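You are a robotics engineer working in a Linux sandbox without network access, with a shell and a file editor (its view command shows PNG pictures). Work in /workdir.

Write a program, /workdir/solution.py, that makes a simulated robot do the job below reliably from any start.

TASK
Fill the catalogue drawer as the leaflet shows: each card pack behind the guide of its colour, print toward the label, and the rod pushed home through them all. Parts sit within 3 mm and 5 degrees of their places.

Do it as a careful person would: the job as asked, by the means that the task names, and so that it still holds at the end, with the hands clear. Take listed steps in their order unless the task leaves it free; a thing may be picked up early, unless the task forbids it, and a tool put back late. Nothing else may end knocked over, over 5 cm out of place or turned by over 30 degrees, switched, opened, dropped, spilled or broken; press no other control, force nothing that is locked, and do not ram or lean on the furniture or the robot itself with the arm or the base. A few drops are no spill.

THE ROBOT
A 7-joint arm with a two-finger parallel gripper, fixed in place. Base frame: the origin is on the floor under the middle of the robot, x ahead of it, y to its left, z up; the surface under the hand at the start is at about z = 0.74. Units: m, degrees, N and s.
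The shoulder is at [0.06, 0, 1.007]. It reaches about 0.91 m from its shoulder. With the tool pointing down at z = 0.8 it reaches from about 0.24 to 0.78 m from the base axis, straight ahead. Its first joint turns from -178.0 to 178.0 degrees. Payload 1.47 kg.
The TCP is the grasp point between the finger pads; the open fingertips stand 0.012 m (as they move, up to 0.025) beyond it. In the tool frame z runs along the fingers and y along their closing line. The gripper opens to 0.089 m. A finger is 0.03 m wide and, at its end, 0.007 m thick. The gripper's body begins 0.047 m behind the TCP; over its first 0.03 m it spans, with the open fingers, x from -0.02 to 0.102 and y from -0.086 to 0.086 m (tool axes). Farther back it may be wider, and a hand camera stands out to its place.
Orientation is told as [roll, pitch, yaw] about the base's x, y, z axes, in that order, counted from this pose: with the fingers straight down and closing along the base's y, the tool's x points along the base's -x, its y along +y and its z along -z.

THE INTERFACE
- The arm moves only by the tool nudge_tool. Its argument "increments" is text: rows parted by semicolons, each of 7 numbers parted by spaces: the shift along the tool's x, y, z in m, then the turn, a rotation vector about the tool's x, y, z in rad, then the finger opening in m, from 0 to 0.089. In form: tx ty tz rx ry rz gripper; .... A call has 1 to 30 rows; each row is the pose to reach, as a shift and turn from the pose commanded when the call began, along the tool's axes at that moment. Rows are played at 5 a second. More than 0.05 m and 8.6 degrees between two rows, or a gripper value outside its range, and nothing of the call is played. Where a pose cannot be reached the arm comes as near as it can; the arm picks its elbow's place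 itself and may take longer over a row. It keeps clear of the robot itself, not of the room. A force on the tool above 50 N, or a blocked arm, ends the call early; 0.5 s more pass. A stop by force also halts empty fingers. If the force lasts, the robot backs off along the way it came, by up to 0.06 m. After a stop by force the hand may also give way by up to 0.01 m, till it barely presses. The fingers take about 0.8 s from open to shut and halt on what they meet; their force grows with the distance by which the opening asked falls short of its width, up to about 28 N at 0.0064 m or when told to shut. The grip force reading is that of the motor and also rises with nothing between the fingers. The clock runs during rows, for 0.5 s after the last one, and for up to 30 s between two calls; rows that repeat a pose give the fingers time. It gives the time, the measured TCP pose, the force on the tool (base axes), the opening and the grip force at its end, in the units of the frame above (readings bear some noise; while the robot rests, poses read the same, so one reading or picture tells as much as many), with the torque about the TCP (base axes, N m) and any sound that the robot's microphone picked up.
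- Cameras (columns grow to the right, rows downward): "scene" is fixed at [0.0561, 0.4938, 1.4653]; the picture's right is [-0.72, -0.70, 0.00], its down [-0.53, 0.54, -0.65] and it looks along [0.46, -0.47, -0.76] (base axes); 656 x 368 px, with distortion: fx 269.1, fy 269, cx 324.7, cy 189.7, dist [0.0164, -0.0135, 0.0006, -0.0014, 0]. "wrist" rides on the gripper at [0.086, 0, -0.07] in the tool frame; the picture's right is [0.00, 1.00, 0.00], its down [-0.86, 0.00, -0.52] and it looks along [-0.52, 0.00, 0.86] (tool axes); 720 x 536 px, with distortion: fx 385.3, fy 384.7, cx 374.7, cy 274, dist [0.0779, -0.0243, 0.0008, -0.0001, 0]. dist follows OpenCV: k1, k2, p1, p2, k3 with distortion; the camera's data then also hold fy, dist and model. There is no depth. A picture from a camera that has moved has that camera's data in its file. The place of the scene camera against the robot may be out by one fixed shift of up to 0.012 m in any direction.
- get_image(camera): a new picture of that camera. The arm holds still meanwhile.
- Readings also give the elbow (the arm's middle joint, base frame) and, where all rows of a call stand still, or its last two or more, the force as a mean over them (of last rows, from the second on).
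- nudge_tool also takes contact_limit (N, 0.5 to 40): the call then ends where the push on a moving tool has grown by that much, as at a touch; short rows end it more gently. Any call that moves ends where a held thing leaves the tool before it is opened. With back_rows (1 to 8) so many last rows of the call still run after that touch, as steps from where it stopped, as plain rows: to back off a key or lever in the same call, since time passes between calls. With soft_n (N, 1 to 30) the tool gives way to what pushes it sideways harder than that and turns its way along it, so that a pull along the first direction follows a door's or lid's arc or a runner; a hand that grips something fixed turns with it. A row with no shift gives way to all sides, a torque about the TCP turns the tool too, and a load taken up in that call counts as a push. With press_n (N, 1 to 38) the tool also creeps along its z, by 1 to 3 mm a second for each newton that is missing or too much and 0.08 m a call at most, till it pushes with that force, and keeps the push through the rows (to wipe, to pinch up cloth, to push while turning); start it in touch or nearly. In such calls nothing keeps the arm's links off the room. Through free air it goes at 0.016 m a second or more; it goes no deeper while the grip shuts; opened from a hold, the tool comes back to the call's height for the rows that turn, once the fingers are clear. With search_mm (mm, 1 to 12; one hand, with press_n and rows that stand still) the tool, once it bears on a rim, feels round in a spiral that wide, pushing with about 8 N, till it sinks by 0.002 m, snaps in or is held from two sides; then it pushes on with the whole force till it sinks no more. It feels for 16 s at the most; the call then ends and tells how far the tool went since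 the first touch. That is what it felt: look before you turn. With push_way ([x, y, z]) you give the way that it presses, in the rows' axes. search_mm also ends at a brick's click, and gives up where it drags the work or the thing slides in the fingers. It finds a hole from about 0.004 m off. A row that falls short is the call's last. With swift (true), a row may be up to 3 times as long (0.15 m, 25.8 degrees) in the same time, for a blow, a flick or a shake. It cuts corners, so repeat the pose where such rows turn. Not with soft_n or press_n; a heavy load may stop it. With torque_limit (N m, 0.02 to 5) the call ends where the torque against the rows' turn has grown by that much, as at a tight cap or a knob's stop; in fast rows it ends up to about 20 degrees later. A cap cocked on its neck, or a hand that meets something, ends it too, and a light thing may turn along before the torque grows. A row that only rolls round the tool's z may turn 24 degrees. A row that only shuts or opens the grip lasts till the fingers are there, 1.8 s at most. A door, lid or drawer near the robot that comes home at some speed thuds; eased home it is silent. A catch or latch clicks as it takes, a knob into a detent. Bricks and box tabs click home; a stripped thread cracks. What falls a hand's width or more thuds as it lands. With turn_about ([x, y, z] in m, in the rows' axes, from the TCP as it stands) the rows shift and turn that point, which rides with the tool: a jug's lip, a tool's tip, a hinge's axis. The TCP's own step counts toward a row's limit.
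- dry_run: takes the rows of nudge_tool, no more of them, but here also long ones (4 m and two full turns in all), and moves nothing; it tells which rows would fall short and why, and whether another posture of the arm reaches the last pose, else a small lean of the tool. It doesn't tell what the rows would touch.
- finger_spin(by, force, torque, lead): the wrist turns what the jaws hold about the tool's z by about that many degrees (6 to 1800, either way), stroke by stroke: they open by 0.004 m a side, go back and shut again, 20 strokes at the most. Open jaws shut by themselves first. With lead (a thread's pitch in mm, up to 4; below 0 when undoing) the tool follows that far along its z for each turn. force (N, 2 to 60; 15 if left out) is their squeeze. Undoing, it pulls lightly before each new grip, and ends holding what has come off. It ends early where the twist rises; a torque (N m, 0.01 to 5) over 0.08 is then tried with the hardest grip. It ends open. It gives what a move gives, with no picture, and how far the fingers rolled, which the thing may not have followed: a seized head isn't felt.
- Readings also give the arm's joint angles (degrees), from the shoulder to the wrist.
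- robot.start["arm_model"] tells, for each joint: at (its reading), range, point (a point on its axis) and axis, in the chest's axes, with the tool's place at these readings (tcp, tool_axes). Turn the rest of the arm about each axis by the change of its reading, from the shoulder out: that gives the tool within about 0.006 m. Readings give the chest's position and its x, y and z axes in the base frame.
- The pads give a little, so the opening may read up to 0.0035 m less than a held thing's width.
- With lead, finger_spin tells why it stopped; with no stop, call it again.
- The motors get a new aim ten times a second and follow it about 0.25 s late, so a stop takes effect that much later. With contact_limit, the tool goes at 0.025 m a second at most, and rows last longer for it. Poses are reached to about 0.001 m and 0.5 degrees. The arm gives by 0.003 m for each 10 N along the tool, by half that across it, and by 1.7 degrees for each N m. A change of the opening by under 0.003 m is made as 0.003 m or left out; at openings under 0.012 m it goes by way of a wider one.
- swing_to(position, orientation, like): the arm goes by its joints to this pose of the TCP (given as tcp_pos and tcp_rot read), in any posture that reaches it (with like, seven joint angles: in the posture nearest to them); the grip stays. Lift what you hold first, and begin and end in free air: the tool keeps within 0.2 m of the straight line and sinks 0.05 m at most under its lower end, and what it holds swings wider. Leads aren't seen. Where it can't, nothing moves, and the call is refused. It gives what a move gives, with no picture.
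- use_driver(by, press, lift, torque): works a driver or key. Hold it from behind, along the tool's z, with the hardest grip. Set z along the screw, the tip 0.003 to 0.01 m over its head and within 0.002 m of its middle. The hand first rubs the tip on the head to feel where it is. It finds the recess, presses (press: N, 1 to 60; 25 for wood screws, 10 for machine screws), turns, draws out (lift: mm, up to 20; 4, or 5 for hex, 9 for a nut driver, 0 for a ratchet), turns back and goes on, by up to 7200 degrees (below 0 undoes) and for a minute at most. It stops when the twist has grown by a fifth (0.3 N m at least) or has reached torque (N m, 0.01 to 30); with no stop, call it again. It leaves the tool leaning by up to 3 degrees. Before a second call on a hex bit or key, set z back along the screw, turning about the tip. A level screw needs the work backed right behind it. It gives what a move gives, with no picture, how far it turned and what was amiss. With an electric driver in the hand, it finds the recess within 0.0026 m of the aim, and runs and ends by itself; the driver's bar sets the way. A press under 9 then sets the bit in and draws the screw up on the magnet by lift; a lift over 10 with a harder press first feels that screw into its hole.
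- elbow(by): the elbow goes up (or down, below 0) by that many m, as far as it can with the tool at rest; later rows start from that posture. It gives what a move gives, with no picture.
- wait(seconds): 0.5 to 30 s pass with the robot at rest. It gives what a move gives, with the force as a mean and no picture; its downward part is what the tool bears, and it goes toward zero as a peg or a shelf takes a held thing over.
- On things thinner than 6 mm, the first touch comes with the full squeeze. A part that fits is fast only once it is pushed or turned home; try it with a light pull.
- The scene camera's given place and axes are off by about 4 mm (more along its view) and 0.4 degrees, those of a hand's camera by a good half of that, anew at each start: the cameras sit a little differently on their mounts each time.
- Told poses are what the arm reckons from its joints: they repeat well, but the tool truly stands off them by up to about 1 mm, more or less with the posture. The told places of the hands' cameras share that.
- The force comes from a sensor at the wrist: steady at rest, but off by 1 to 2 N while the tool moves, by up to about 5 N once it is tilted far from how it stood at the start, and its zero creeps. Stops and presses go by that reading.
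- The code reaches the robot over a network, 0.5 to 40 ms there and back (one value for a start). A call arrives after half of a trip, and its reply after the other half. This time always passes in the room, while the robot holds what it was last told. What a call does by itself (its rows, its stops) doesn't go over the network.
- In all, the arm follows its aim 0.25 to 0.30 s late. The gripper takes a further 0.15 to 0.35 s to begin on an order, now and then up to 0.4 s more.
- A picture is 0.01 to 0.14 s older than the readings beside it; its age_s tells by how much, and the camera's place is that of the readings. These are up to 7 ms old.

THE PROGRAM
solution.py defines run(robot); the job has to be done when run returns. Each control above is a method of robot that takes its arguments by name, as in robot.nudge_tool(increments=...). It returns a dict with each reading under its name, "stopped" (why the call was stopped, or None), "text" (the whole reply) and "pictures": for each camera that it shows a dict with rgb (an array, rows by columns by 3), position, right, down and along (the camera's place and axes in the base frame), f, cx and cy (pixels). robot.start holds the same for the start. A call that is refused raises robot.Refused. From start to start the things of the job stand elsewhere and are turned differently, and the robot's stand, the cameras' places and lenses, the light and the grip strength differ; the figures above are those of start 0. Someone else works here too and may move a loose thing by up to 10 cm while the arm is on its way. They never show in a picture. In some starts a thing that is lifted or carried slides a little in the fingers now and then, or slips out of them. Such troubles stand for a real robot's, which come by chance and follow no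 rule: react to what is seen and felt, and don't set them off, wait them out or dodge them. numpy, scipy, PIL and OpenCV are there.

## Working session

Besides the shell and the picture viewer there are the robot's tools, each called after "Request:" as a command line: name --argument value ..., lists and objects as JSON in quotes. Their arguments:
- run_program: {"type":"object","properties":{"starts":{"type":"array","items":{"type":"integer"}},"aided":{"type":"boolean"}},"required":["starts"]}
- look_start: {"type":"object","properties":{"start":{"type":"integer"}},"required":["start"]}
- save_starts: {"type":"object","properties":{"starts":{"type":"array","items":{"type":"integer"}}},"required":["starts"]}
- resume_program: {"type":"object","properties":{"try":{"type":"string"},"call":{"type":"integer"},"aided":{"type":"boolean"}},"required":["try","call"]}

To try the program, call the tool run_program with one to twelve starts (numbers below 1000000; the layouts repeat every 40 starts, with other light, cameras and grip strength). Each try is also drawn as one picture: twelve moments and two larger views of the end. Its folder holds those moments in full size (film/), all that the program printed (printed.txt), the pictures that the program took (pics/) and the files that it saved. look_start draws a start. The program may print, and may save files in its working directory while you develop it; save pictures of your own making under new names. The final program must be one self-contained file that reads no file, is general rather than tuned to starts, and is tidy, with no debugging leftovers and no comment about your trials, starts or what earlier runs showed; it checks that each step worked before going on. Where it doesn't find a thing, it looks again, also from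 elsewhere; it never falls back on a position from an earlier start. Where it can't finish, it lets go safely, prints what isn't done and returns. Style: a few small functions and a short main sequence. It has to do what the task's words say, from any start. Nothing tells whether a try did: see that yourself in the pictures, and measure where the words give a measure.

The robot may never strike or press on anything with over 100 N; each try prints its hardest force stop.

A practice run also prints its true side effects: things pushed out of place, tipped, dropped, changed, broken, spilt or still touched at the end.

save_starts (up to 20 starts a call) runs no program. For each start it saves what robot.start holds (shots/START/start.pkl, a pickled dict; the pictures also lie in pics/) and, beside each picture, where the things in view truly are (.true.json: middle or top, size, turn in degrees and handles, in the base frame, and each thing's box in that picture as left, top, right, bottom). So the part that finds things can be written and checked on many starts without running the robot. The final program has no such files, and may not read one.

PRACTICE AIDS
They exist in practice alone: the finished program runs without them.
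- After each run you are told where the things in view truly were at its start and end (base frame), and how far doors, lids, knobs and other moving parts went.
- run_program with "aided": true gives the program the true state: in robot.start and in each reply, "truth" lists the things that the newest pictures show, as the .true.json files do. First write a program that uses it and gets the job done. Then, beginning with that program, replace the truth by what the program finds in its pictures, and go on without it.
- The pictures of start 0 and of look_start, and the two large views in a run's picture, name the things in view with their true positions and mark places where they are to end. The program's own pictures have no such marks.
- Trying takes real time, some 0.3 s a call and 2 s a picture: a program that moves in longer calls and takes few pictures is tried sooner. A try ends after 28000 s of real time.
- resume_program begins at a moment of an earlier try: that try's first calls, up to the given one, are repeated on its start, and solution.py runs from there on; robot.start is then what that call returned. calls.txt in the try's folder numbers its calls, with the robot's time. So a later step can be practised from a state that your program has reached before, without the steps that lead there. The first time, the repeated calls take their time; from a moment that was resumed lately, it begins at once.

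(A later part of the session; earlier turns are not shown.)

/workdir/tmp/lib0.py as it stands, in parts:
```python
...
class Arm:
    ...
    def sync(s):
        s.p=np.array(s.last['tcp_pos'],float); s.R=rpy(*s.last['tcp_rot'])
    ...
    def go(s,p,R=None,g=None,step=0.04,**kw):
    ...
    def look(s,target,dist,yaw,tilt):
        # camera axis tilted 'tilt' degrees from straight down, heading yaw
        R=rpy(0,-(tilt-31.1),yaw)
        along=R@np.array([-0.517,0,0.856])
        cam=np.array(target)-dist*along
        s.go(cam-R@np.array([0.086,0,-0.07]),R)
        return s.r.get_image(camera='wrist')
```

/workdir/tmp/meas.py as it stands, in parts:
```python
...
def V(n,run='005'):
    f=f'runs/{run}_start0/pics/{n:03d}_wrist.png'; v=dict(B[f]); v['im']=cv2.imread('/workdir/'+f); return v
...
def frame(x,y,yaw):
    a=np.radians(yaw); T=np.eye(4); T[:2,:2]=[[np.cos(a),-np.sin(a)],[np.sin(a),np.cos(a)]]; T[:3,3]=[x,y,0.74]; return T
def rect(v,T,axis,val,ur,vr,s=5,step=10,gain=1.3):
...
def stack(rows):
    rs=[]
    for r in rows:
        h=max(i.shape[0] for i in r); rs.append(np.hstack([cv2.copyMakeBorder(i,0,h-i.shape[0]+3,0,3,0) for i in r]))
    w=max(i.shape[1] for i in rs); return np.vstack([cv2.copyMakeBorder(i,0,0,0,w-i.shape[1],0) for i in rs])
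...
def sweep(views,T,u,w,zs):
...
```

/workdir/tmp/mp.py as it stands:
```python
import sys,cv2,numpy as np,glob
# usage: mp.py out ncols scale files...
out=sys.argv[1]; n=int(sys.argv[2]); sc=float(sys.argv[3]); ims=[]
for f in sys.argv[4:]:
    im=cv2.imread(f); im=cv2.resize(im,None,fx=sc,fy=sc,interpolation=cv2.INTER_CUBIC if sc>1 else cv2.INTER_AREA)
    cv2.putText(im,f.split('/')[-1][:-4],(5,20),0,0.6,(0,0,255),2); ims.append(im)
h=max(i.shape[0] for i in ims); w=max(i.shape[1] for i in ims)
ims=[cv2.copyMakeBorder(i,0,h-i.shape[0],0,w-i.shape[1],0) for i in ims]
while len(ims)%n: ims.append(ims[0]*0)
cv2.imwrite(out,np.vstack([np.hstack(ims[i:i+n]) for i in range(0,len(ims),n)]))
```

View /workdir/tmp/a.png

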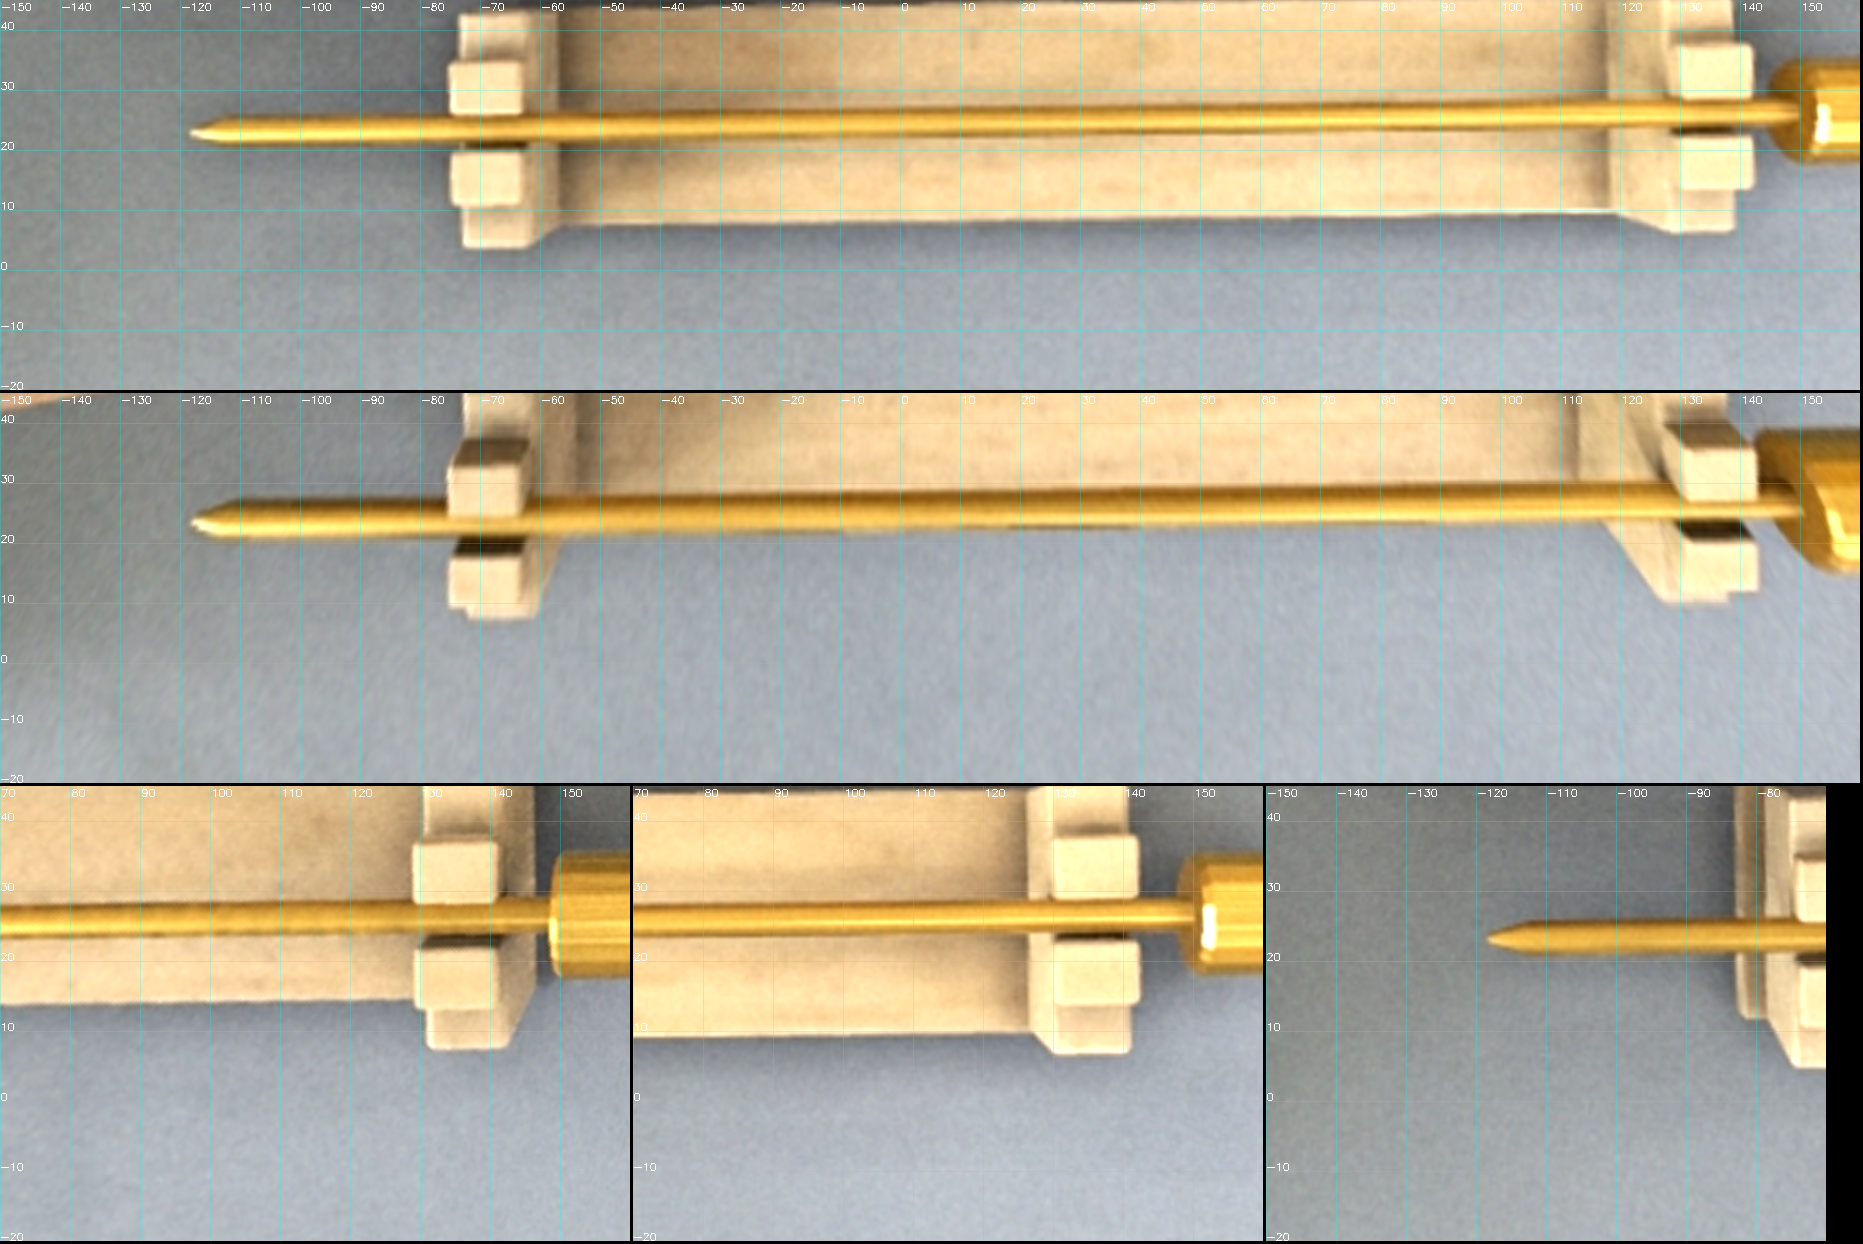

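```bash
cd /workdir/tmp; cat > m1.py <<'E'
from meas import *
T=frame(0.33,-0.05,-90)
r1=[rect(V(53),T,'z',32.3,(130,185),(5,50),7),rect(V(55),T,'z',32.3,(130,185),(5,50),7),rect(V(19,'004'),T,'z',32.3,(130,185),(5,50),7),rect(V(60),T,'y',26.5,(100,185),(-10,50),6)]
G=frame(0.443,-0.403,-83)
r2=[rect(V(80),G,'x',107.5,(-80,80),(0,105),4),rect(V(78),G,'x',108,(-80,80),(0,105),4),rect(V(9),G,'x',-108,(-80,80),(0,105),4)]
r3=[rect(V(74),G,'z',18,(-140,140),(-90,90),3.3),rect(V(26,'004'),G,'z',18,(-140,140),(-90,90),3.3)]
P=frame(0.3335,0.28,-88)
r4=[rect(V(64),P,'z',18,(-120,120),(-90,90),2.6),rect(V(21,'004'),P,'z',18,(-120,120),(-90,90),2.6),rect(V(31,'004'),P,'x',96,(-80,80),(-10,90),4)]
cv2.imwrite('a.png',stack([r1,r2,r3,r4]))
print('guide rack top',sweep([V(74),V(76),V(26,'004'),V(6)],G,(-30,-6),(-50,50),np.arange(5,35,0.25)))
E
python3 m1.py
```

```text
guide rack top (np.float64(8.25), np.float64(0.14))
```

View /workdir/tmp/a.png

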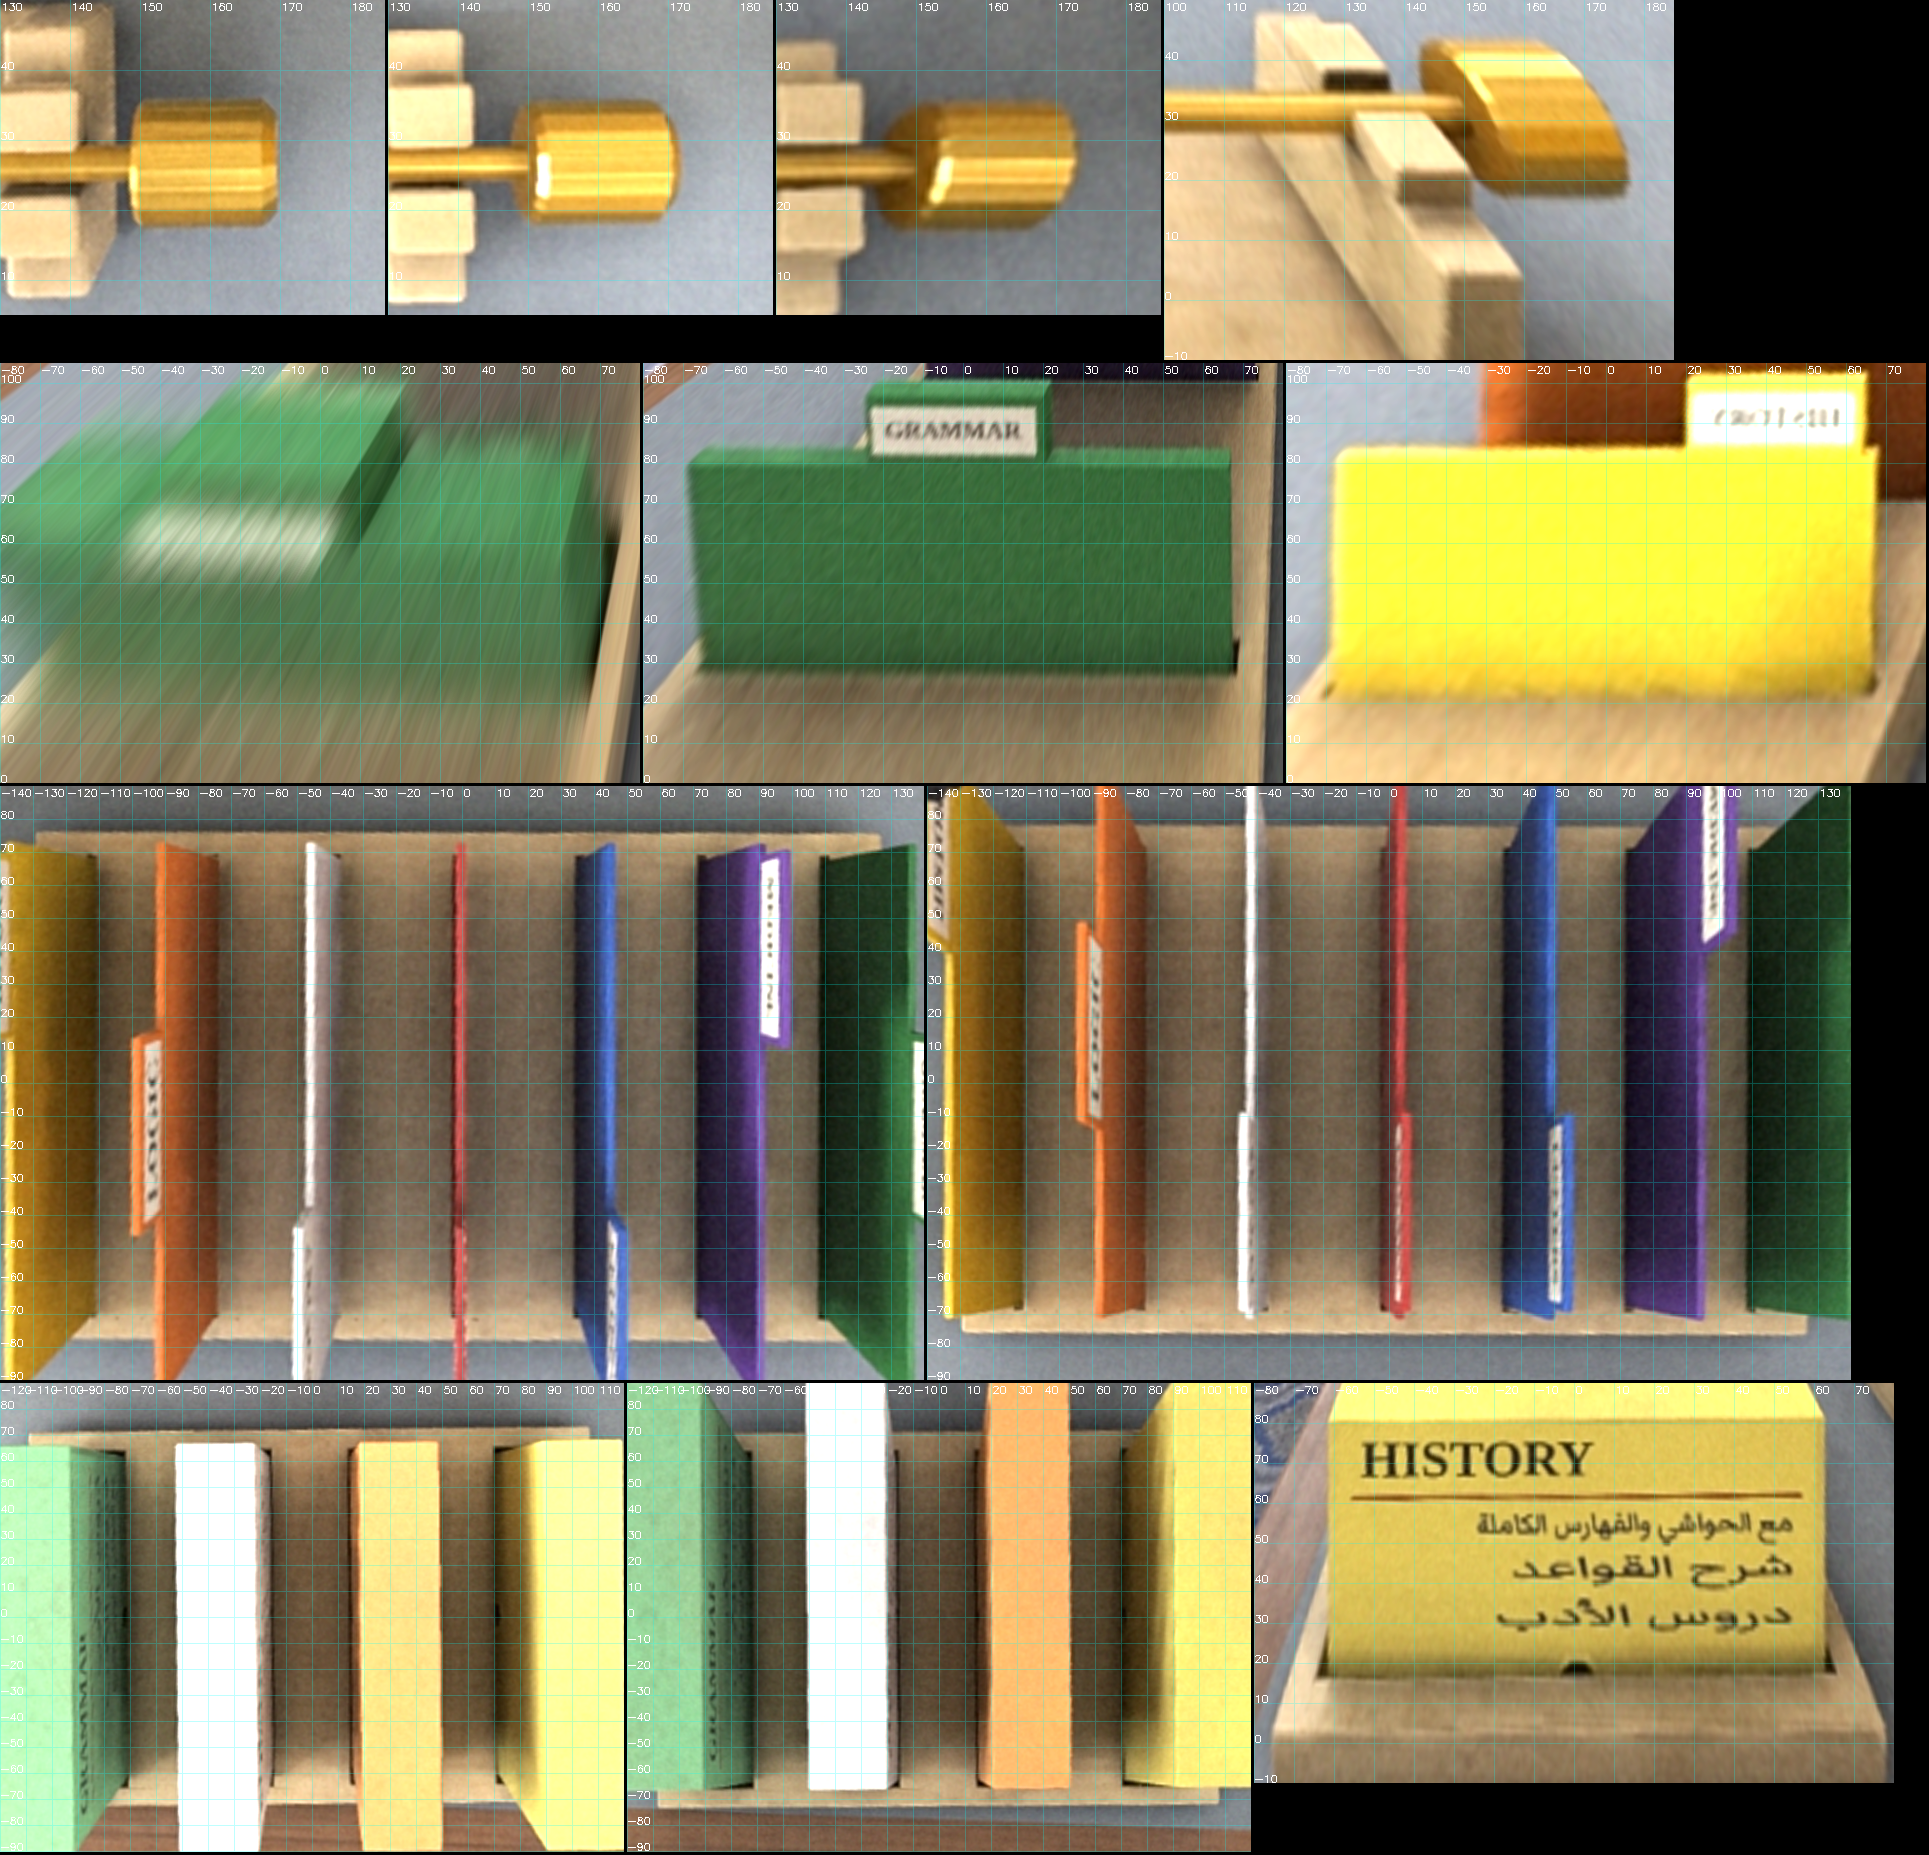

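```bash
cd /workdir; cat > tmp/kin.py <<'E'
import numpy as np, pickle
from scipy.spatial.transform import Rotation as Rot
R0=np.diag([-1.,1,-1])
def rpy(r,p,y): return Rot.from_euler('xyz',[r,p,y],degrees=True).as_matrix()@R0
class Kin:
    def __init__(s,st):
        m=st['arm_model']; s.at=np.radians(m['at']); s.rng=np.radians(m['range']); o=np.array(st['chest position'])
        s.pt=np.array(m['point'])+o; s.ax=np.array(m['axis']); s.ax/=np.linalg.norm(s.ax,axis=1)[:,None]; s.tcp=np.array(m['tcp'])+o; s.Rt=np.array(m['tool_axes']).T
    def fk(s,q):
        Rs=Rot.from_rotvec(s.ax*(q-s.at)[:,None]).as_matrix(); R=np.eye(3); t=np.zeros(3); P=[];A=[]
        for i in range(7):
            P.append(R@s.pt[i]+t); A.append(R@s.ax[i]); t=t+R@(s.pt[i]-Rs[i]@s.pt[i]); R=R@Rs[i]
        return R@s.tcp+t,R@s.Rt,np.array(P),np.array(A)
    def ik(s,p,R,q):
        q=np.array(q,float)
        for it in range(60):
            pp,RR,P,A=s.fk(q); e=np.r_[p-pp,0.3*Rot.from_matrix(R@RR.T).as_rotvec()]
            if np.linalg.norm(e)<3e-4: return q
            J=np.vstack([np.cross(A,pp-P).T,0.3*A.T]); d=J.T@np.linalg.solve(J@J.T+1e-4*np.eye(6),e)
            q=np.clip(q+d*min(1,0.4/abs(d).max()),s.rng[:,0]+0.05,s.rng[:,1]-0.05)
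        return None
if __name__=='__main__':
    st=pickle.load(open('/workdir/shots/0/start.pkl','rb')); k=Kin(st)
    print(np.array([pickle.load(open(f'/workdir/shots/{s}/start.pkl','rb'))['pictures']['scene']['position'] for s in range(40)]).round(2).tolist())
    q0=np.radians([0,0,0,110,0,70,0]); print(k.fk(q0)[0],k.fk(q0)[2].round(3))
    for pitch in (-20,0,10,20,31):
      for z in (0.77,0.83,0.9,1.0,1.1,1.2,1.25):
        ok=[r for r in np.arange(0.15,1.0,0.01) if k.ik(np.array([r,0,z]),rpy(0,pitch,180),q0) is not None]
        print((pitch,z,round(min(ok),2).item(),round(max(ok),2).item()) if ok else None,end=' ')
      print()
E
python3 tmp/kin.py
```

```text
[[0.06, 0.49, 1.47], [0.06, -0.5, 1.31], [0.06, -0.64, 1.31], [0.05, -0.49, 1.47], [0.23, -0.5, 1.3], [0.06, -0.5, 1.31], [0.4, 0.64, 1.46], [0.41, 0.64, 1.47], [0.23, -0.49, 1.31], [0.05, 0.49, 1.47], [0.06, -0.5, 1.47], [0.4, -0.64, 1.3], [0.05, -0.49, 1.31], [0.4, 0.49, 1.47], [0.05, -0.49, 1.47], [0.4, -0.49, 1.3], [0.4, -0.49, 1.46], [0.23, -0.5, 1.47], [0.06, -0.49, 1.31], [0.23, -0.5, 1.47], [0.23, -0.5, 1.31], [0.23, -0.49, 1.31], [0.05, -0.64, 1.31], [0.06, 0.49, 1.31], [0.06, 0.64, 1.47], [0.06, -0.5, 1.47], [0.06, 0.64, 1.47], [0.22, -0.49, 1.46], [0.05, -0.64, 1.31], [0.23, -0.49, 1.47], [0.05, -0.64, 1.31], [0.05, -0.49, 1.31], [0.4, -0.49, 1.3], [0.06, -0.49, 1.31], [0.06, -0.65, 1.47], [0.22, -0.49, 1.46], [0.23, -0.5, 1.47], [0.39, -0.64, 1.31], [0.06, -0.49, 1.31], [0.22, -0.64, 1.47]]
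[ 5.36751632e-01 -2.18484527e-04  1.00879529e+00] [[ 0.06  -0.     1.007]
 [ 0.06  -0.     1.007]
 [ 0.06  -0.     1.3  ]
 [ 0.112 -0.     1.3  ]
 [ 0.461 -0.     1.256]
 [ 0.461 -0.     1.256]
 [ 0.537 -0.     1.159]]
(-20, 0.77, 0.2, 0.69) (-20, 0.83, 0.18, 0.69) (-20, 0.9, 0.15, 0.67) (-20, 1.0, 0.15, 0.64) (-20, 1.1, 0.15, 0.59) (-20, 1.2, 0.15, 0.51) (-20, 1.25, 0.15, 0.45) 
(0, 0.77, 0.29, 0.78) (0, 0.83, 0.27, 0.78) (0, 0.9, 0.19, 0.76) (0, 1.0, 0.15, 0.73) (0, 1.1, 0.15, 0.68) (0, 1.2, 0.15, 0.61) (0, 1.25, 0.15, 0.56) 
(10, 0.77, 0.33, 0.82) (10, 0.83, 0.32, 0.82) (10, 0.9, 0.27, 0.81) (10, 1.0, 0.15, 0.78) (10, 1.1, 0.15, 0.74) (10, 1.2, 0.15, 0.67) (10, 1.25, 0.15, 0.62) 
(20, 0.77, 0.37, 0.86) (20, 0.83, 0.37, 0.86) (20, 0.9, 0.33, 0.85) (20, 1.0, 0.16, 0.83) (20, 1.1, 0.15, 0.79) (20, 1.2, 0.15, 0.72) (20, 1.25, 0.15, 0.68) 
(31, 0.77, 0.39, 0.89) (31, 0.83, 0.41, 0.9) (31, 0.9, 0.39, 0.89) (31, 1.0, 0.23, 0.87) (31, 1.1, 0.15, 0.84) (31, 1.2, 0.15, 0.78) (31, 1.25, 0.15, 0.75) 
```

```bash
cd /workdir/tmp; cat > reach.py <<'E'
from kin import *
import json
st=pickle.load(open('/workdir/shots/0/start.pkl','rb')); k=Kin(st)
for s in range(40):
    th=json.load(open(f'/workdir/shots/{s}/pics/000_scene.true.json'))['things']; out=[]
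    for t in th:
        c=np.array(t['centre']); 
        if np.hypot(*c[:2])<0.72: continue
        az=np.degrees(np.arctan2(c[1],c[0])); yaw=t['yaw']+90
        if abs((yaw-az+180)%360-180)>90: yaw+=180
        u=np.array([np.cos(np.radians(yaw)),np.sin(np.radians(yaw)),0]); res=[]
        for off in (0,-0.04):
            L=None
            for lean in range(0,65,5):
                R=rpy(0,lean,yaw+180); tip=np.r_[c[:2],0.81]+off*u; p=tip-0.02*R[:,2]
                if all(k.ik(p+[0,0,dz],R,np.radians([az,30,0,90,0,60,0])) is not None for dz in (0,0.04)): L=lean;break
            res.append(L)
        if res[0]!=0: out.append((t['name'][:5],round(float(np.hypot(*c[:2])),2),*res))
    if out: print(s,out)
E
python3 reach.py
```

```text
2 [('card ', 0.77, 5, 0), ('guide', 0.76, 5, 0), ('card ', 0.81, 15, 10)]
3 [('card ', 0.78, 10, 0)]
7 [('card ', 0.77, 5, 0), ('card ', 0.81, 15, 10)]
10 [('card ', 0.8, 10, 5)]
11 [('guide', 0.84, None, None), ('guide', 0.78, 15, 5), ('guide', 0.81, 45, 35)]
14 [('guide', 0.79, 10, 5), ('guide', 0.77, 5, 0), ('card ', 0.78, 5, 0)]
15 [('card ', 0.8, 20, 10)]
16 [('guide', 0.79, 30, 25), ('card ', 0.8, 15, 5)]
17 [('card ', 0.77, 5, 0)]
18 [('guide', 0.8, 20, 10), ('guide', 0.77, 5, 0)]
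19 [('card ', 0.78, 5, 0)]
21 [('guide', 0.77, 5, 0)]
26 [('guide', 0.77, 5, 0), ('guide', 0.76, 5, 0), ('guide', 0.77, 5, 0)]
32 [('card ', 0.78, 5, 0)]
33 [('card ', 0.8, 15, 5)]
37 [('card ', 0.74, 5, 0), ('guide', 0.79, 10, 0), ('card ', 0.78, 15, 5)]
38 [('card ', 0.81, 10, 5), ('card ', 0.79, 5, 0), ('card ', 0.83, 20, 10)]
```

```bash
cd /workdir; cat tmp/lib0.py > solution.py; cat >> solution.py <<'E'
def W(c,yaw,x,y,z):
    a=np.radians(yaw); return np.array([c[0]+x*np.cos(a)-y*np.sin(a),c[1]+x*np.sin(a)+y*np.cos(a),0.74+z])
def run(robot):
    a=Arm(robot)
    pic=lambda: robot.get_image(camera='wrist')
    a.go([0.42,-0.2,1.05],rpy(0,0,90))
    a.go([0.42,-0.05,1.05],rpy(0,0,180))
    a.go([0.60,-0.33,0.90],rpy(0,0,180))
    for g in (0.089,0.04,0.024,0.014,0.0):
        a.go([0.60,-0.33,0.78],g=g); r=robot.wait(seconds=1); pic()
        r=a.go([0.60,-0.33,0.74],contact_limit=2,step=0.002); print('TOUCH',g,r['tcp_pos'],r['force'],r['width'])
        if g==0.089: print(r.keys())
        r=robot.wait(seconds=0.5); print('  rest',r['tcp_pos'],r['force']); a.last=r; a.sync()
        a.go([0.60,-0.33,0.78])
    # rack push
    G=(0.443,-0.403)
    a.go(W(G,-83,0,0.10,0.15),rpy(0,0,97)); a.go(W(G,-83,0,0.10,0.035)); pic()
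    r=a.go(W(G,-83,0,0.06,0.035),contact_limit=12,step=0.005); print('RACK',r['tcp_pos'],r['force'])
    a.go(W(G,-83,0,0.10,0.035)); pic(); a.go(W(G,-83,0,0.10,0.2))
    # pick green guide
    a.go(W(G,-83,0.0,0,0.2),rpy(0,0,187),g=0.016); pic()
    a.go(W(G,-83,0.0,0,0.14)); pic()
E
```

```text
(no output)
```

Request:
run_program --starts '[0]'

```text
start 0: the program ran to its end; ended at 52 s after 44 calls; force stops 0; side effects: none; picture: runs/006_start0/film.png
truly, at the start (base frame, m): catalogue drawer middle [0.497, -0.048, 0.787], turned -79.0 degrees; guide card middle [0.443, -0.403, 0.793], turned -83.0 degrees; card pack middle [0.532, 0.324, 0.783], turned -85.0 degrees; guide card middle [0.456, -0.51, 0.793], turned -83.0 degrees; card pack middle [0.33, 0.364, 0.783], turned -88.0 degrees; guide card middle [0.43, -0.295, 0.793], turned -83.0 degrees; card pack middle [0.337, 0.196, 0.783], turned -88.0 degrees; guide card middle [0.447, -0.438, 0.793], turned -83.0 degrees; card pack middle [0.537, 0.268, 0.783], turned -85.0 degrees; guide card middle [0.434, -0.331, 0.793], turned -83.0 degrees; card pack middle [0.334, 0.252, 0.783], turned -88.0 degrees; guide card middle [0.451, -0.474, 0.793], turned -83.0 degrees; card pack middle [0.527, 0.379, 0.783], turned -85.0 degrees; guide card middle [0.439, -0.367, 0.793], turned -83.0 degrees; card pack middle [0.332, 0.308, 0.783], turned -88.0 degrees; follower block middle [0.543, 0.212, 0.785], turned -85.0 degrees
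truly, at the end (base frame, m): catalogue drawer middle [0.497, -0.048, 0.787], turned -79.0 degrees; guide card middle [0.439, -0.402, 0.793], turned -83.0 degrees; card pack middle [0.532, 0.324, 0.783], turned -85.0 degrees; guide card middle [0.452, -0.509, 0.793], turned -83.0 degrees; card pack middle [0.33, 0.364, 0.783], turned -88.0 degrees; guide card middle [0.426, -0.294, 0.793], turned -83.0 degrees; card pack middle [0.337, 0.196, 0.783], turned -88.0 degrees; guide card middle [0.443, -0.437, 0.793], turned -83.0 degrees; card pack middle [0.537, 0.268, 0.783], turned -85.0 degrees; guide card middle [0.43, -0.33, 0.793], turned -83.0 degrees; card pack middle [0.334, 0.252, 0.783], turned -88.0 degrees; guide card middle [0.448, -0.473, 0.793], turned -83.0 degrees; card pack middle [0.527, 0.379, 0.783], turned -85.0 degrees; guide card middle [0.435, -0.366, 0.793], turned -83.0 degrees; card pack middle [0.332, 0.308, 0.783], turned -88.0 degrees; follower block middle [0.543, 0.212, 0.785], turned -85.0 degrees
001, 1.0069]
chest axes: [[1.0, 0.0, 0.0004], [0.0, 1.0, -0.0003], [-0.0004, 0.0003, 1.0]]
go [ 0.5026 -0.3957  0.775 ] -> [0.5414, -0.3932, 0.7887] [0.7, 1.3, 97.1] F [-0.1, -0.4, 1.1] w 0.0 t 46.0 stopped in row 5: the force on the tool changed by as much as was asked; the commanded pose now lies on the row's line, as far along as the tool got [-19.3, 43.8, -25.0, 88.5, 20.1, 51.8, 32.4] []
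time_s: 46.0
tcp_pos: [0.5414, -0.3932, 0.7887]
tcp_rot: [0.7, 1.3, 97.1]
force: [-0.1, -0.4, 1.1]
ft_torque: [0.04, 0.04, 0.0]
width: 0.0
gripper_force: 22.1
joint angles: [-19.3, 43.8, -25.0, 88.5, 20.1, 51.8, 32.4]
elbow: [0.2759, -0.0989, 1.186]
joints allow a turn about the tool's z of: [160.0, -240.0]
chest position: [-0.0002, -0.0002, 1.0069]
chest axes: [[1.0, 0.0, 0.0], [0.0, 1.0, 0.0], [0.0, 0.0, 1.0]]
stopped in row 5: the force on the tool changed by as much as was asked; the commanded pose now lies on the row's line, as far along as the tool got
RACK [0.5414, -0.3932, 0.7887] [-0.1, -0.4, 1.1]
go [ 0.5423 -0.3908  0.775 ] -> [0.5427, -0.3944, 0.7884] [0.4, 1.9, 96.8] F [-5.7, 1.7, 18.8] w 0.0 t 46.8 None [-19.1, 43.9, -25.1, 88.7, 20.1, 51.0, 32.7] []
time_s: 46.8
tcp_pos: [0.5427, -0.3944, 0.7884]
tcp_rot: [0.4, 1.9, 96.8]
force: [-5.7, 1.7, 18.8]
ft_torque: [-0.08, 0.49, -0.07]
width: 0.0
gripper_force: 22.1
joint angles: [-19.1, 43.9, -25.1, 88.7, 20.1, 51.0, 32.7]
elbow: [0.2768, -0.0989, 1.1849]
joints allow a turn about the tool's z of: [160.0, -240.0]
chest position: [-0.0005, 0.0, 1.0069]
chest axes: [[1.0, 0.0, 0.0004], [0.0, 1.0, -0.0003], [-0.0004, 0.0003, 1.0]]
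go [ 0.5423 -0.3908  0.94  ] -> [0.541, -0.3884, 0.9262] [0.3, 1.2, 97.1] F [0.1, 0.1, -0.3] w 0.0 t 48.1 None [-17.8, 33.2, -28.1, 82.0, 15.1, 67.9, 35.4] []
time_s: 48.1
tcp_pos: [0.541, -0.3884, 0.9262]
tcp_rot: [0.3, 1.2, 97.1]
force: [0.1, 0.1, -0.3]
ft_torque: [-0.01, 0.03, 0.0]
width: 0.0
gripper_force: 22.0
joint angles: [-17.8, 33.2, -28.1, 82.0, 15.1, 67.9, 35.4]
elbow: [0.2418, -0.0851, 1.2269]
joints allow a turn about the tool's z of: [150.0, -230.0]
chest position: [0.0, -0.0002, 1.0069]
chest axes: [[1.0, 0.0, -0.0001], [0.0, 1.0, 0.0], [0.0001, 0.0, 1.0]]
go [ 0.443 -0.403  0.94 ] -> [0.4437, -0.4028, 0.9407] [0.0, 0.2, -173.0] F [0.3, 0.0, 0.0] w 0.016 t 51.1 None [-31.5, 18.3, -17.1, 98.8, 6.1, 63.7, -57.5] []
go [ 0.443 -0.403  0.88 ] -> [0.4443, -0.4034, 0.881] [0.0, 0.2, -173.2] F [0.1, -0.2, 0.1] w 0.016 t 52.0 None [-31.9, 22.2, -16.4, 103.6, 7.7, 55.2, -58.4] []
```

```bash
cd /workdir; grep -E "^go|TOUCH|rest|RACK" runs/006_start0/printed.txt | cut -c1-150 | sed -n 4,40p; P=runs/006_start0/pics; F=($(ls $P/*_wrist.png));  python3 tmp/mp.py tmp/a.png 3 0.75 ${F[@]:1:9}
```

```text
go [ 0.6  -0.33  0.78] -> [0.5993, -0.3306, 0.78] [0.0, 0.0, -179.9] F [0.2, 0.1, -0.2] w 0.0888 t 9.8 None [-24.3, 44.4, -9.5, 84.8, 8.5, 51.5, -36.5
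go [ 0.6  -0.33  0.74] -> [0.5999, -0.3305, 0.772] [0.1, 0.5, -179.8] F [0.0, 0.1, -0.3] w 0.0888 t 13.2 stopped in row 7: the force on the tool chang
TOUCH 0.089 [0.5999, -0.3305, 0.772] [0.0, 0.1, -0.3] 0.0888
  rest [0.5998, -0.3304, 0.7721] [-0.1, 0.2, 0.4]
go [ 0.6  -0.33  0.78] -> [0.6002, -0.3295, 0.7796] [-0.2, 0.1, -179.8] F [-0.1, 0.2, 0.0] w 0.0888 t 14.9 None [-24.4, 44.5, -9.3, 84.6, 8.6, 51.6, -
go [ 0.6  -0.33  0.78] -> [0.6002, -0.3295, 0.7796] [-0.2, 0.1, -179.8] F [0.2, 0.1, 0.3] w 0.0399 t 16.4 None [-24.4, 44.5, -9.3, 84.6, 8.6, 51.6, -3
go [ 0.6  -0.33  0.74] -> [0.6008, -0.3298, 0.7726] [-0.2, 0.2, -179.8] F [-0.2, 0.1, 0.6] w 0.0399 t 19.8 stopped in row 6: the force on the tool cha
TOUCH 0.04 [0.6008, -0.3298, 0.7726] [-0.2, 0.1, 0.6] 0.0399
  rest [0.6001, -0.3306, 0.7724] [-0.1, 0.1, 0.0]
go [ 0.6  -0.33  0.78] -> [0.6003, -0.3293, 0.7808] [-0.2, 0.1, -179.8] F [0.1, 0.2, 0.0] w 0.0399 t 21.5 None [-24.4, 44.4, -9.2, 84.7, 8.5, 51.6, -3
go [ 0.6  -0.33  0.78] -> [0.6003, -0.3294, 0.7808] [-0.2, 0.1, -179.8] F [0.2, 0.1, 0.1] w 0.0239 t 22.6 None [-24.4, 44.4, -9.2, 84.7, 8.5, 51.6, -3
go [ 0.6  -0.33  0.74] -> [0.6004, -0.3295, 0.7717] [-0.2, 0.2, -179.8] F [-0.2, 0.1, 0.5] w 0.0239 t 26.1 stopped in row 7: the force on the tool cha
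TOUCH 0.024 [0.6004, -0.3295, 0.7717] [-0.2, 0.1, 0.5] 0.0239
  rest [0.6004, -0.3295, 0.7716] [-0.2, 0.1, 0.4]
go [ 0.6  -0.33  0.78] -> [0.5991, -0.3298, 0.7796] [-0.2, 0.1, -179.8] F [-0.1, 0.1, -0.2] w 0.0239 t 27.8 None [-24.5, 44.3, -9.2, 84.9, 8.5, 51.4, 
go [ 0.6  -0.33  0.78] -> [0.5991, -0.3298, 0.7796] [-0.2, 0.1, -179.8] F [0.0, 0.0, 0.1] w 0.0141 t 29.0 None [-24.5, 44.3, -9.2, 84.9, 8.5, 51.4, -3
go [ 0.6  -0.33  0.74] -> [0.5998, -0.3304, 0.7692] [-0.2, 0.3, -179.8] F [-0.5, 0.1, 0.7] w 0.0141 t 32.6 stopped in row 8: the force on the tool cha
TOUCH 0.014 [0.5998, -0.3304, 0.7692] [-0.5, 0.1, 0.7] 0.0141
  rest [0.5993, -0.3297, 0.769] [0.2, 0.0, 0.2]
go [ 0.6  -0.33  0.78] -> [0.5996, -0.33, 0.7807] [-0.2, 0.1, -179.8] F [0.0, 0.1, 0.1] w 0.0141 t 34.4 None [-24.6, 44.3, -9.1, 84.8, 8.5, 51.6, -36.
go [ 0.6  -0.33  0.78] -> [0.6001, -0.3299, 0.7804] [0.0, 0.0, -179.9] F [0.1, 0.0, 0.2] w 0.0 t 35.5 None [-24.4, 44.5, -9.2, 84.6, 8.3, 51.6, -36.3]
go [ 0.6  -0.33  0.74] -> [0.6005, -0.3303, 0.771] [0.0, 0.1, -179.8] F [-0.2, 0.1, 0.5] w 0.0 t 39.0 stopped in row 7: the force on the tool changed 
TOUCH 0.0 [0.6005, -0.3303, 0.771] [-0.2, 0.1, 0.5] 0.0
  rest [0.6005, -0.3303, 0.771] [0.0, 0.0, 0.4]
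go [ 0.6  -0.33  0.78] -> [0.5993, -0.3295, 0.7798] [0.0, 0.0, -179.9] F [0.1, -0.1, 0.3] w 0.0 t 40.7 None [-24.4, 44.3, -9.2, 84.9, 8.2, 51.5, -36.3
go [ 0.5423 -0.3908  0.89  ] -> [0.5417, -0.3895, 0.8903] [-0.3, 0.0, 96.7] F [0.2, -0.2, 0.0] w 0.0 t 43.4 None [-18.6, 35.7, -27.4, 84.1, 17.6, 64.3
go [ 0.5423 -0.3908  0.775 ] -> [0.5444, -0.3937, 0.7895] [-0.2, 0.8, 96.8] F [-0.9, 1.9, 19.8] w 0.0 t 44.6 None [-19.9, 44.0, -24.6, 87.8, 21.0, 52.
go [ 0.5026 -0.3957  0.775 ] -> [0.5414, -0.3932, 0.7887] [0.7, 1.3, 97.1] F [-0.1, -0.4, 1.1] w 0.0 t 46.0 stopped in row 5: the force on the tool ch
RACK [0.5414, -0.3932, 0.7887] [-0.1, -0.4, 1.1]
go [ 0.5423 -0.3908  0.775 ] -> [0.5427, -0.3944, 0.7884] [0.4, 1.9, 96.8] F [-5.7, 1.7, 18.8] w 0.0 t 46.8 None [-19.1, 43.9, -25.1, 88.7, 20.1, 51.0
go [ 0.5423 -0.3908  0.94  ] -> [0.541, -0.3884, 0.9262] [0.3, 1.2, 97.1] F [0.1, 0.1, -0.3] w 0.0 t 48.1 None [-17.8, 33.2, -28.1, 82.0, 15.1, 67.9, 
go [ 0.443 -0.403  0.94 ] -> [0.4437, -0.4028, 0.9407] [0.0, 0.2, -173.0] F [0.3, 0.0, 0.0] w 0.016 t 51.1 None [-31.5, 18.3, -17.1, 98.8, 6.1, 63.7, 
go [ 0.443 -0.403  0.88 ] -> [0.4443, -0.4034, 0.881] [0.0, 0.2, -173.2] F [0.1, -0.2, 0.1] w 0.016 t 52.0 None [-31.9, 22.2, -16.4, 103.6, 7.7, 55.2,
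```

View /workdir/tmp/a.png

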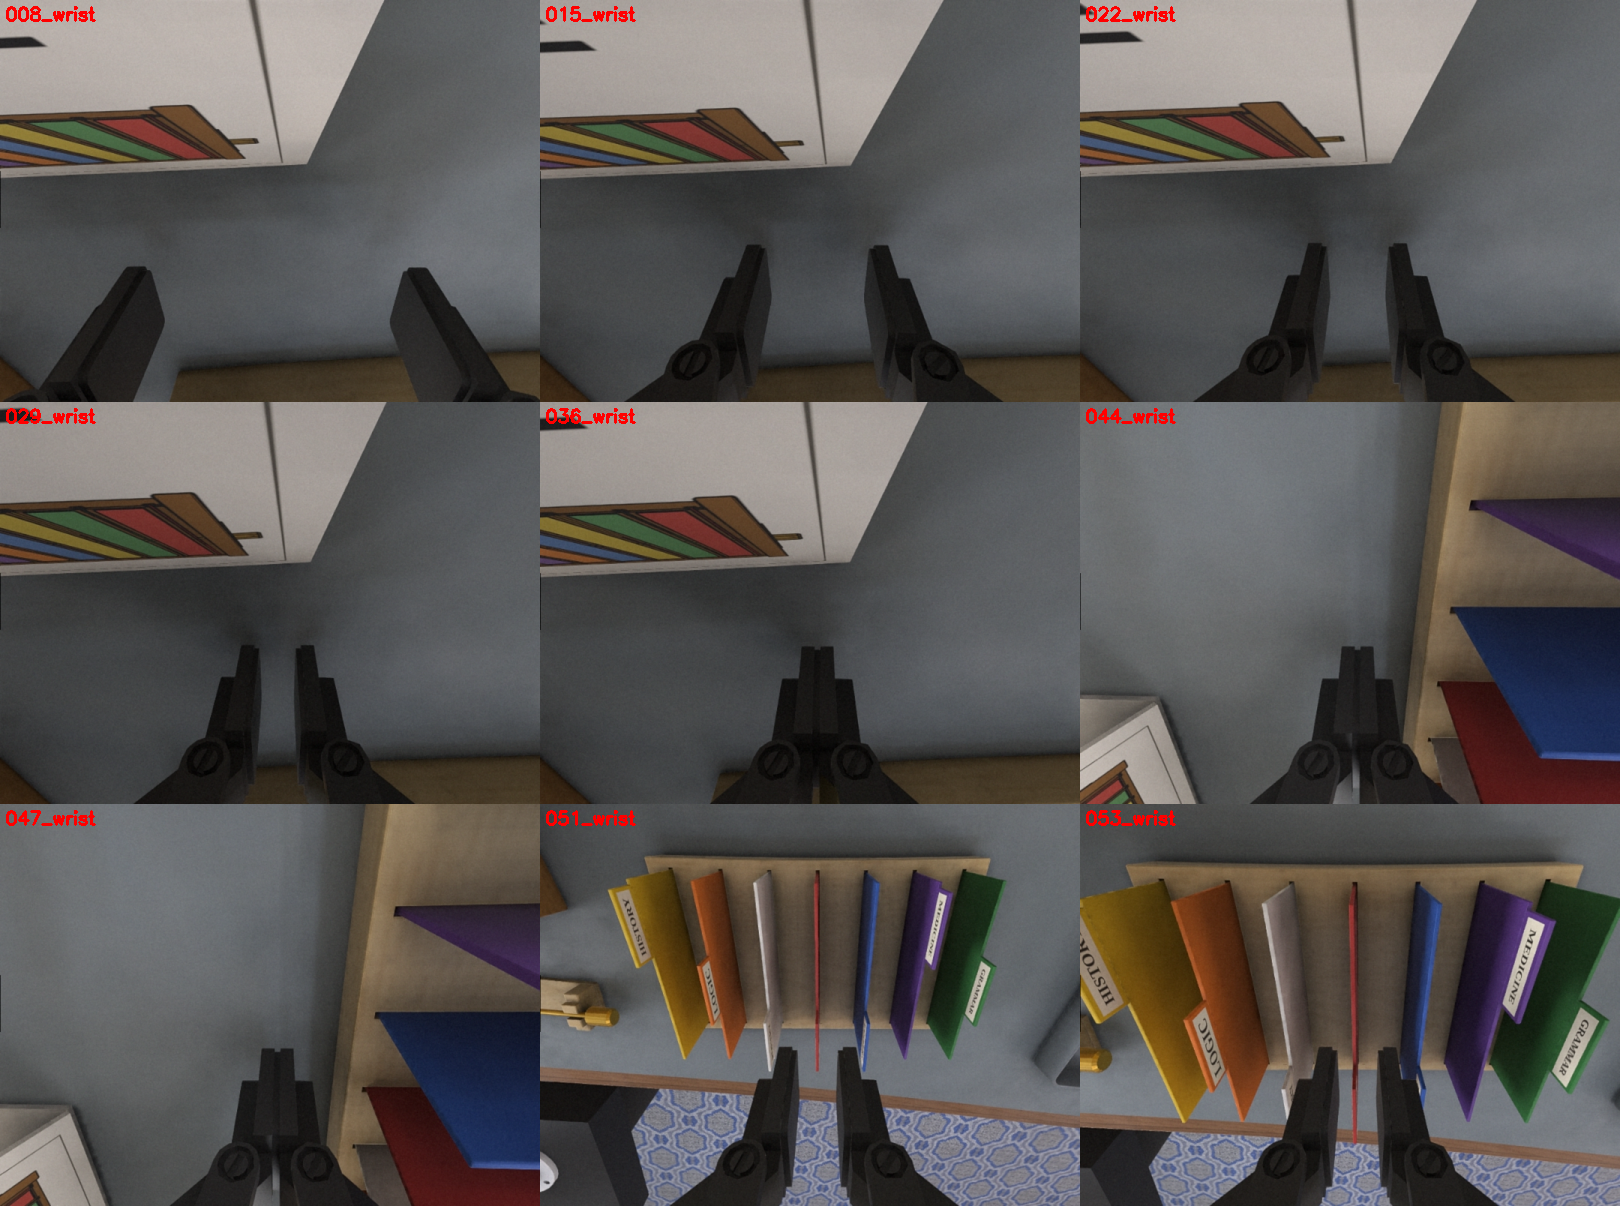

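```bash
cd /workdir; cat tmp/lib0.py > solution.py; cat >> solution.py <<'E'
def run(robot):
    a=Arm(robot)
    pic=lambda: robot.get_image(camera='wrist')
    a.go([0.42,-0.2,1.05],rpy(0,0,90))
    a.go([0.42,-0.05,1.05],rpy(0,0,180))
    r=robot.elbow(by=0.2); print('EL',r['joint angles'],r['time_s'])
    a.go([0.5,-0.05,0.93],rpy(0,0,190))
    def n(t,**k):
        r=robot.nudge_tool(increments=t,**k); print('N',t[:40],r['tcp_pos'],r['tcp_rot'],r['time_s'],r['force'],r['ft_torque']); return r
    n('0 0 0 0 0 0 0.089;'*9+'0 0 0 0 0 0 0.089')
    for i in range(6): n('0.0003 0 0 0 0 0 0.089')
    for i in range(8): n('-0.0003 0 0 0 0 0 0.089')
    for i in range(6): n('0 0.0003 0 0 0 0 0.089')
    for i in range(8): n('0 -0.0003 0 0 0 0 0.089')
    for i in range(6): n('0 0 0.004 0 0 0 0.089')
    n(';'.join('0 0 %.4f 0 0 0 0.089'%(-0.004*i) for i in range(1,7)),contact_limit=2)
    n(';'.join('0 0 %.4f 0 0 0 0.089'%(0.004*i) for i in range(1,7)),contact_limit=2)
    n('0 0 -0.03 0 0 0 0.089')
    a.last=n('0 0 0 0 0 0 0.089'); a.sync()
    for g in (0.089,0.04,0.024,0.0):
        a.go([0.47,-0.07,0.9],rpy(0,0,101),g=g); a.go([0.43,0.13,0.9],rpy(0,0,90)) if 0 else None
        a.go([0.497,-0.07,0.86],g=g)
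        r=robot.wait(seconds=1)
        break
    D=np.array([0.497,-0.048]); ax=np.array([np.cos(np.radians(-79.3)),np.sin(np.radians(-79.3))])
    F=D+0.117*ax
    a.go([*F,0.9],rpy(0,0,101),g=0.089)
    for g in (0.089,0.06,0.04,0.024,0.0):
        a.go([*F,0.865],g=g); robot.wait(seconds=1)
        r=a.go([*F,0.83],contact_limit=2,step=0.002); print('TOUCH',g,r['tcp_pos'],r['force'],r['width'],r['ft_torque'])
        a.go([*F,0.865])
    a.go([*F,0.95],g=0.089)
    a.go([0.5,-0.2,1.0],rpy(0,0,30))
    a.look([0.655,-0.235,0.80],0.155,0,60)
    a.look([0.655,-0.235,0.80],0.135,0,60)
    a.go([0.5,-0.2,1.0],rpy(0,0,30))
E
```

```text
(no output)
```

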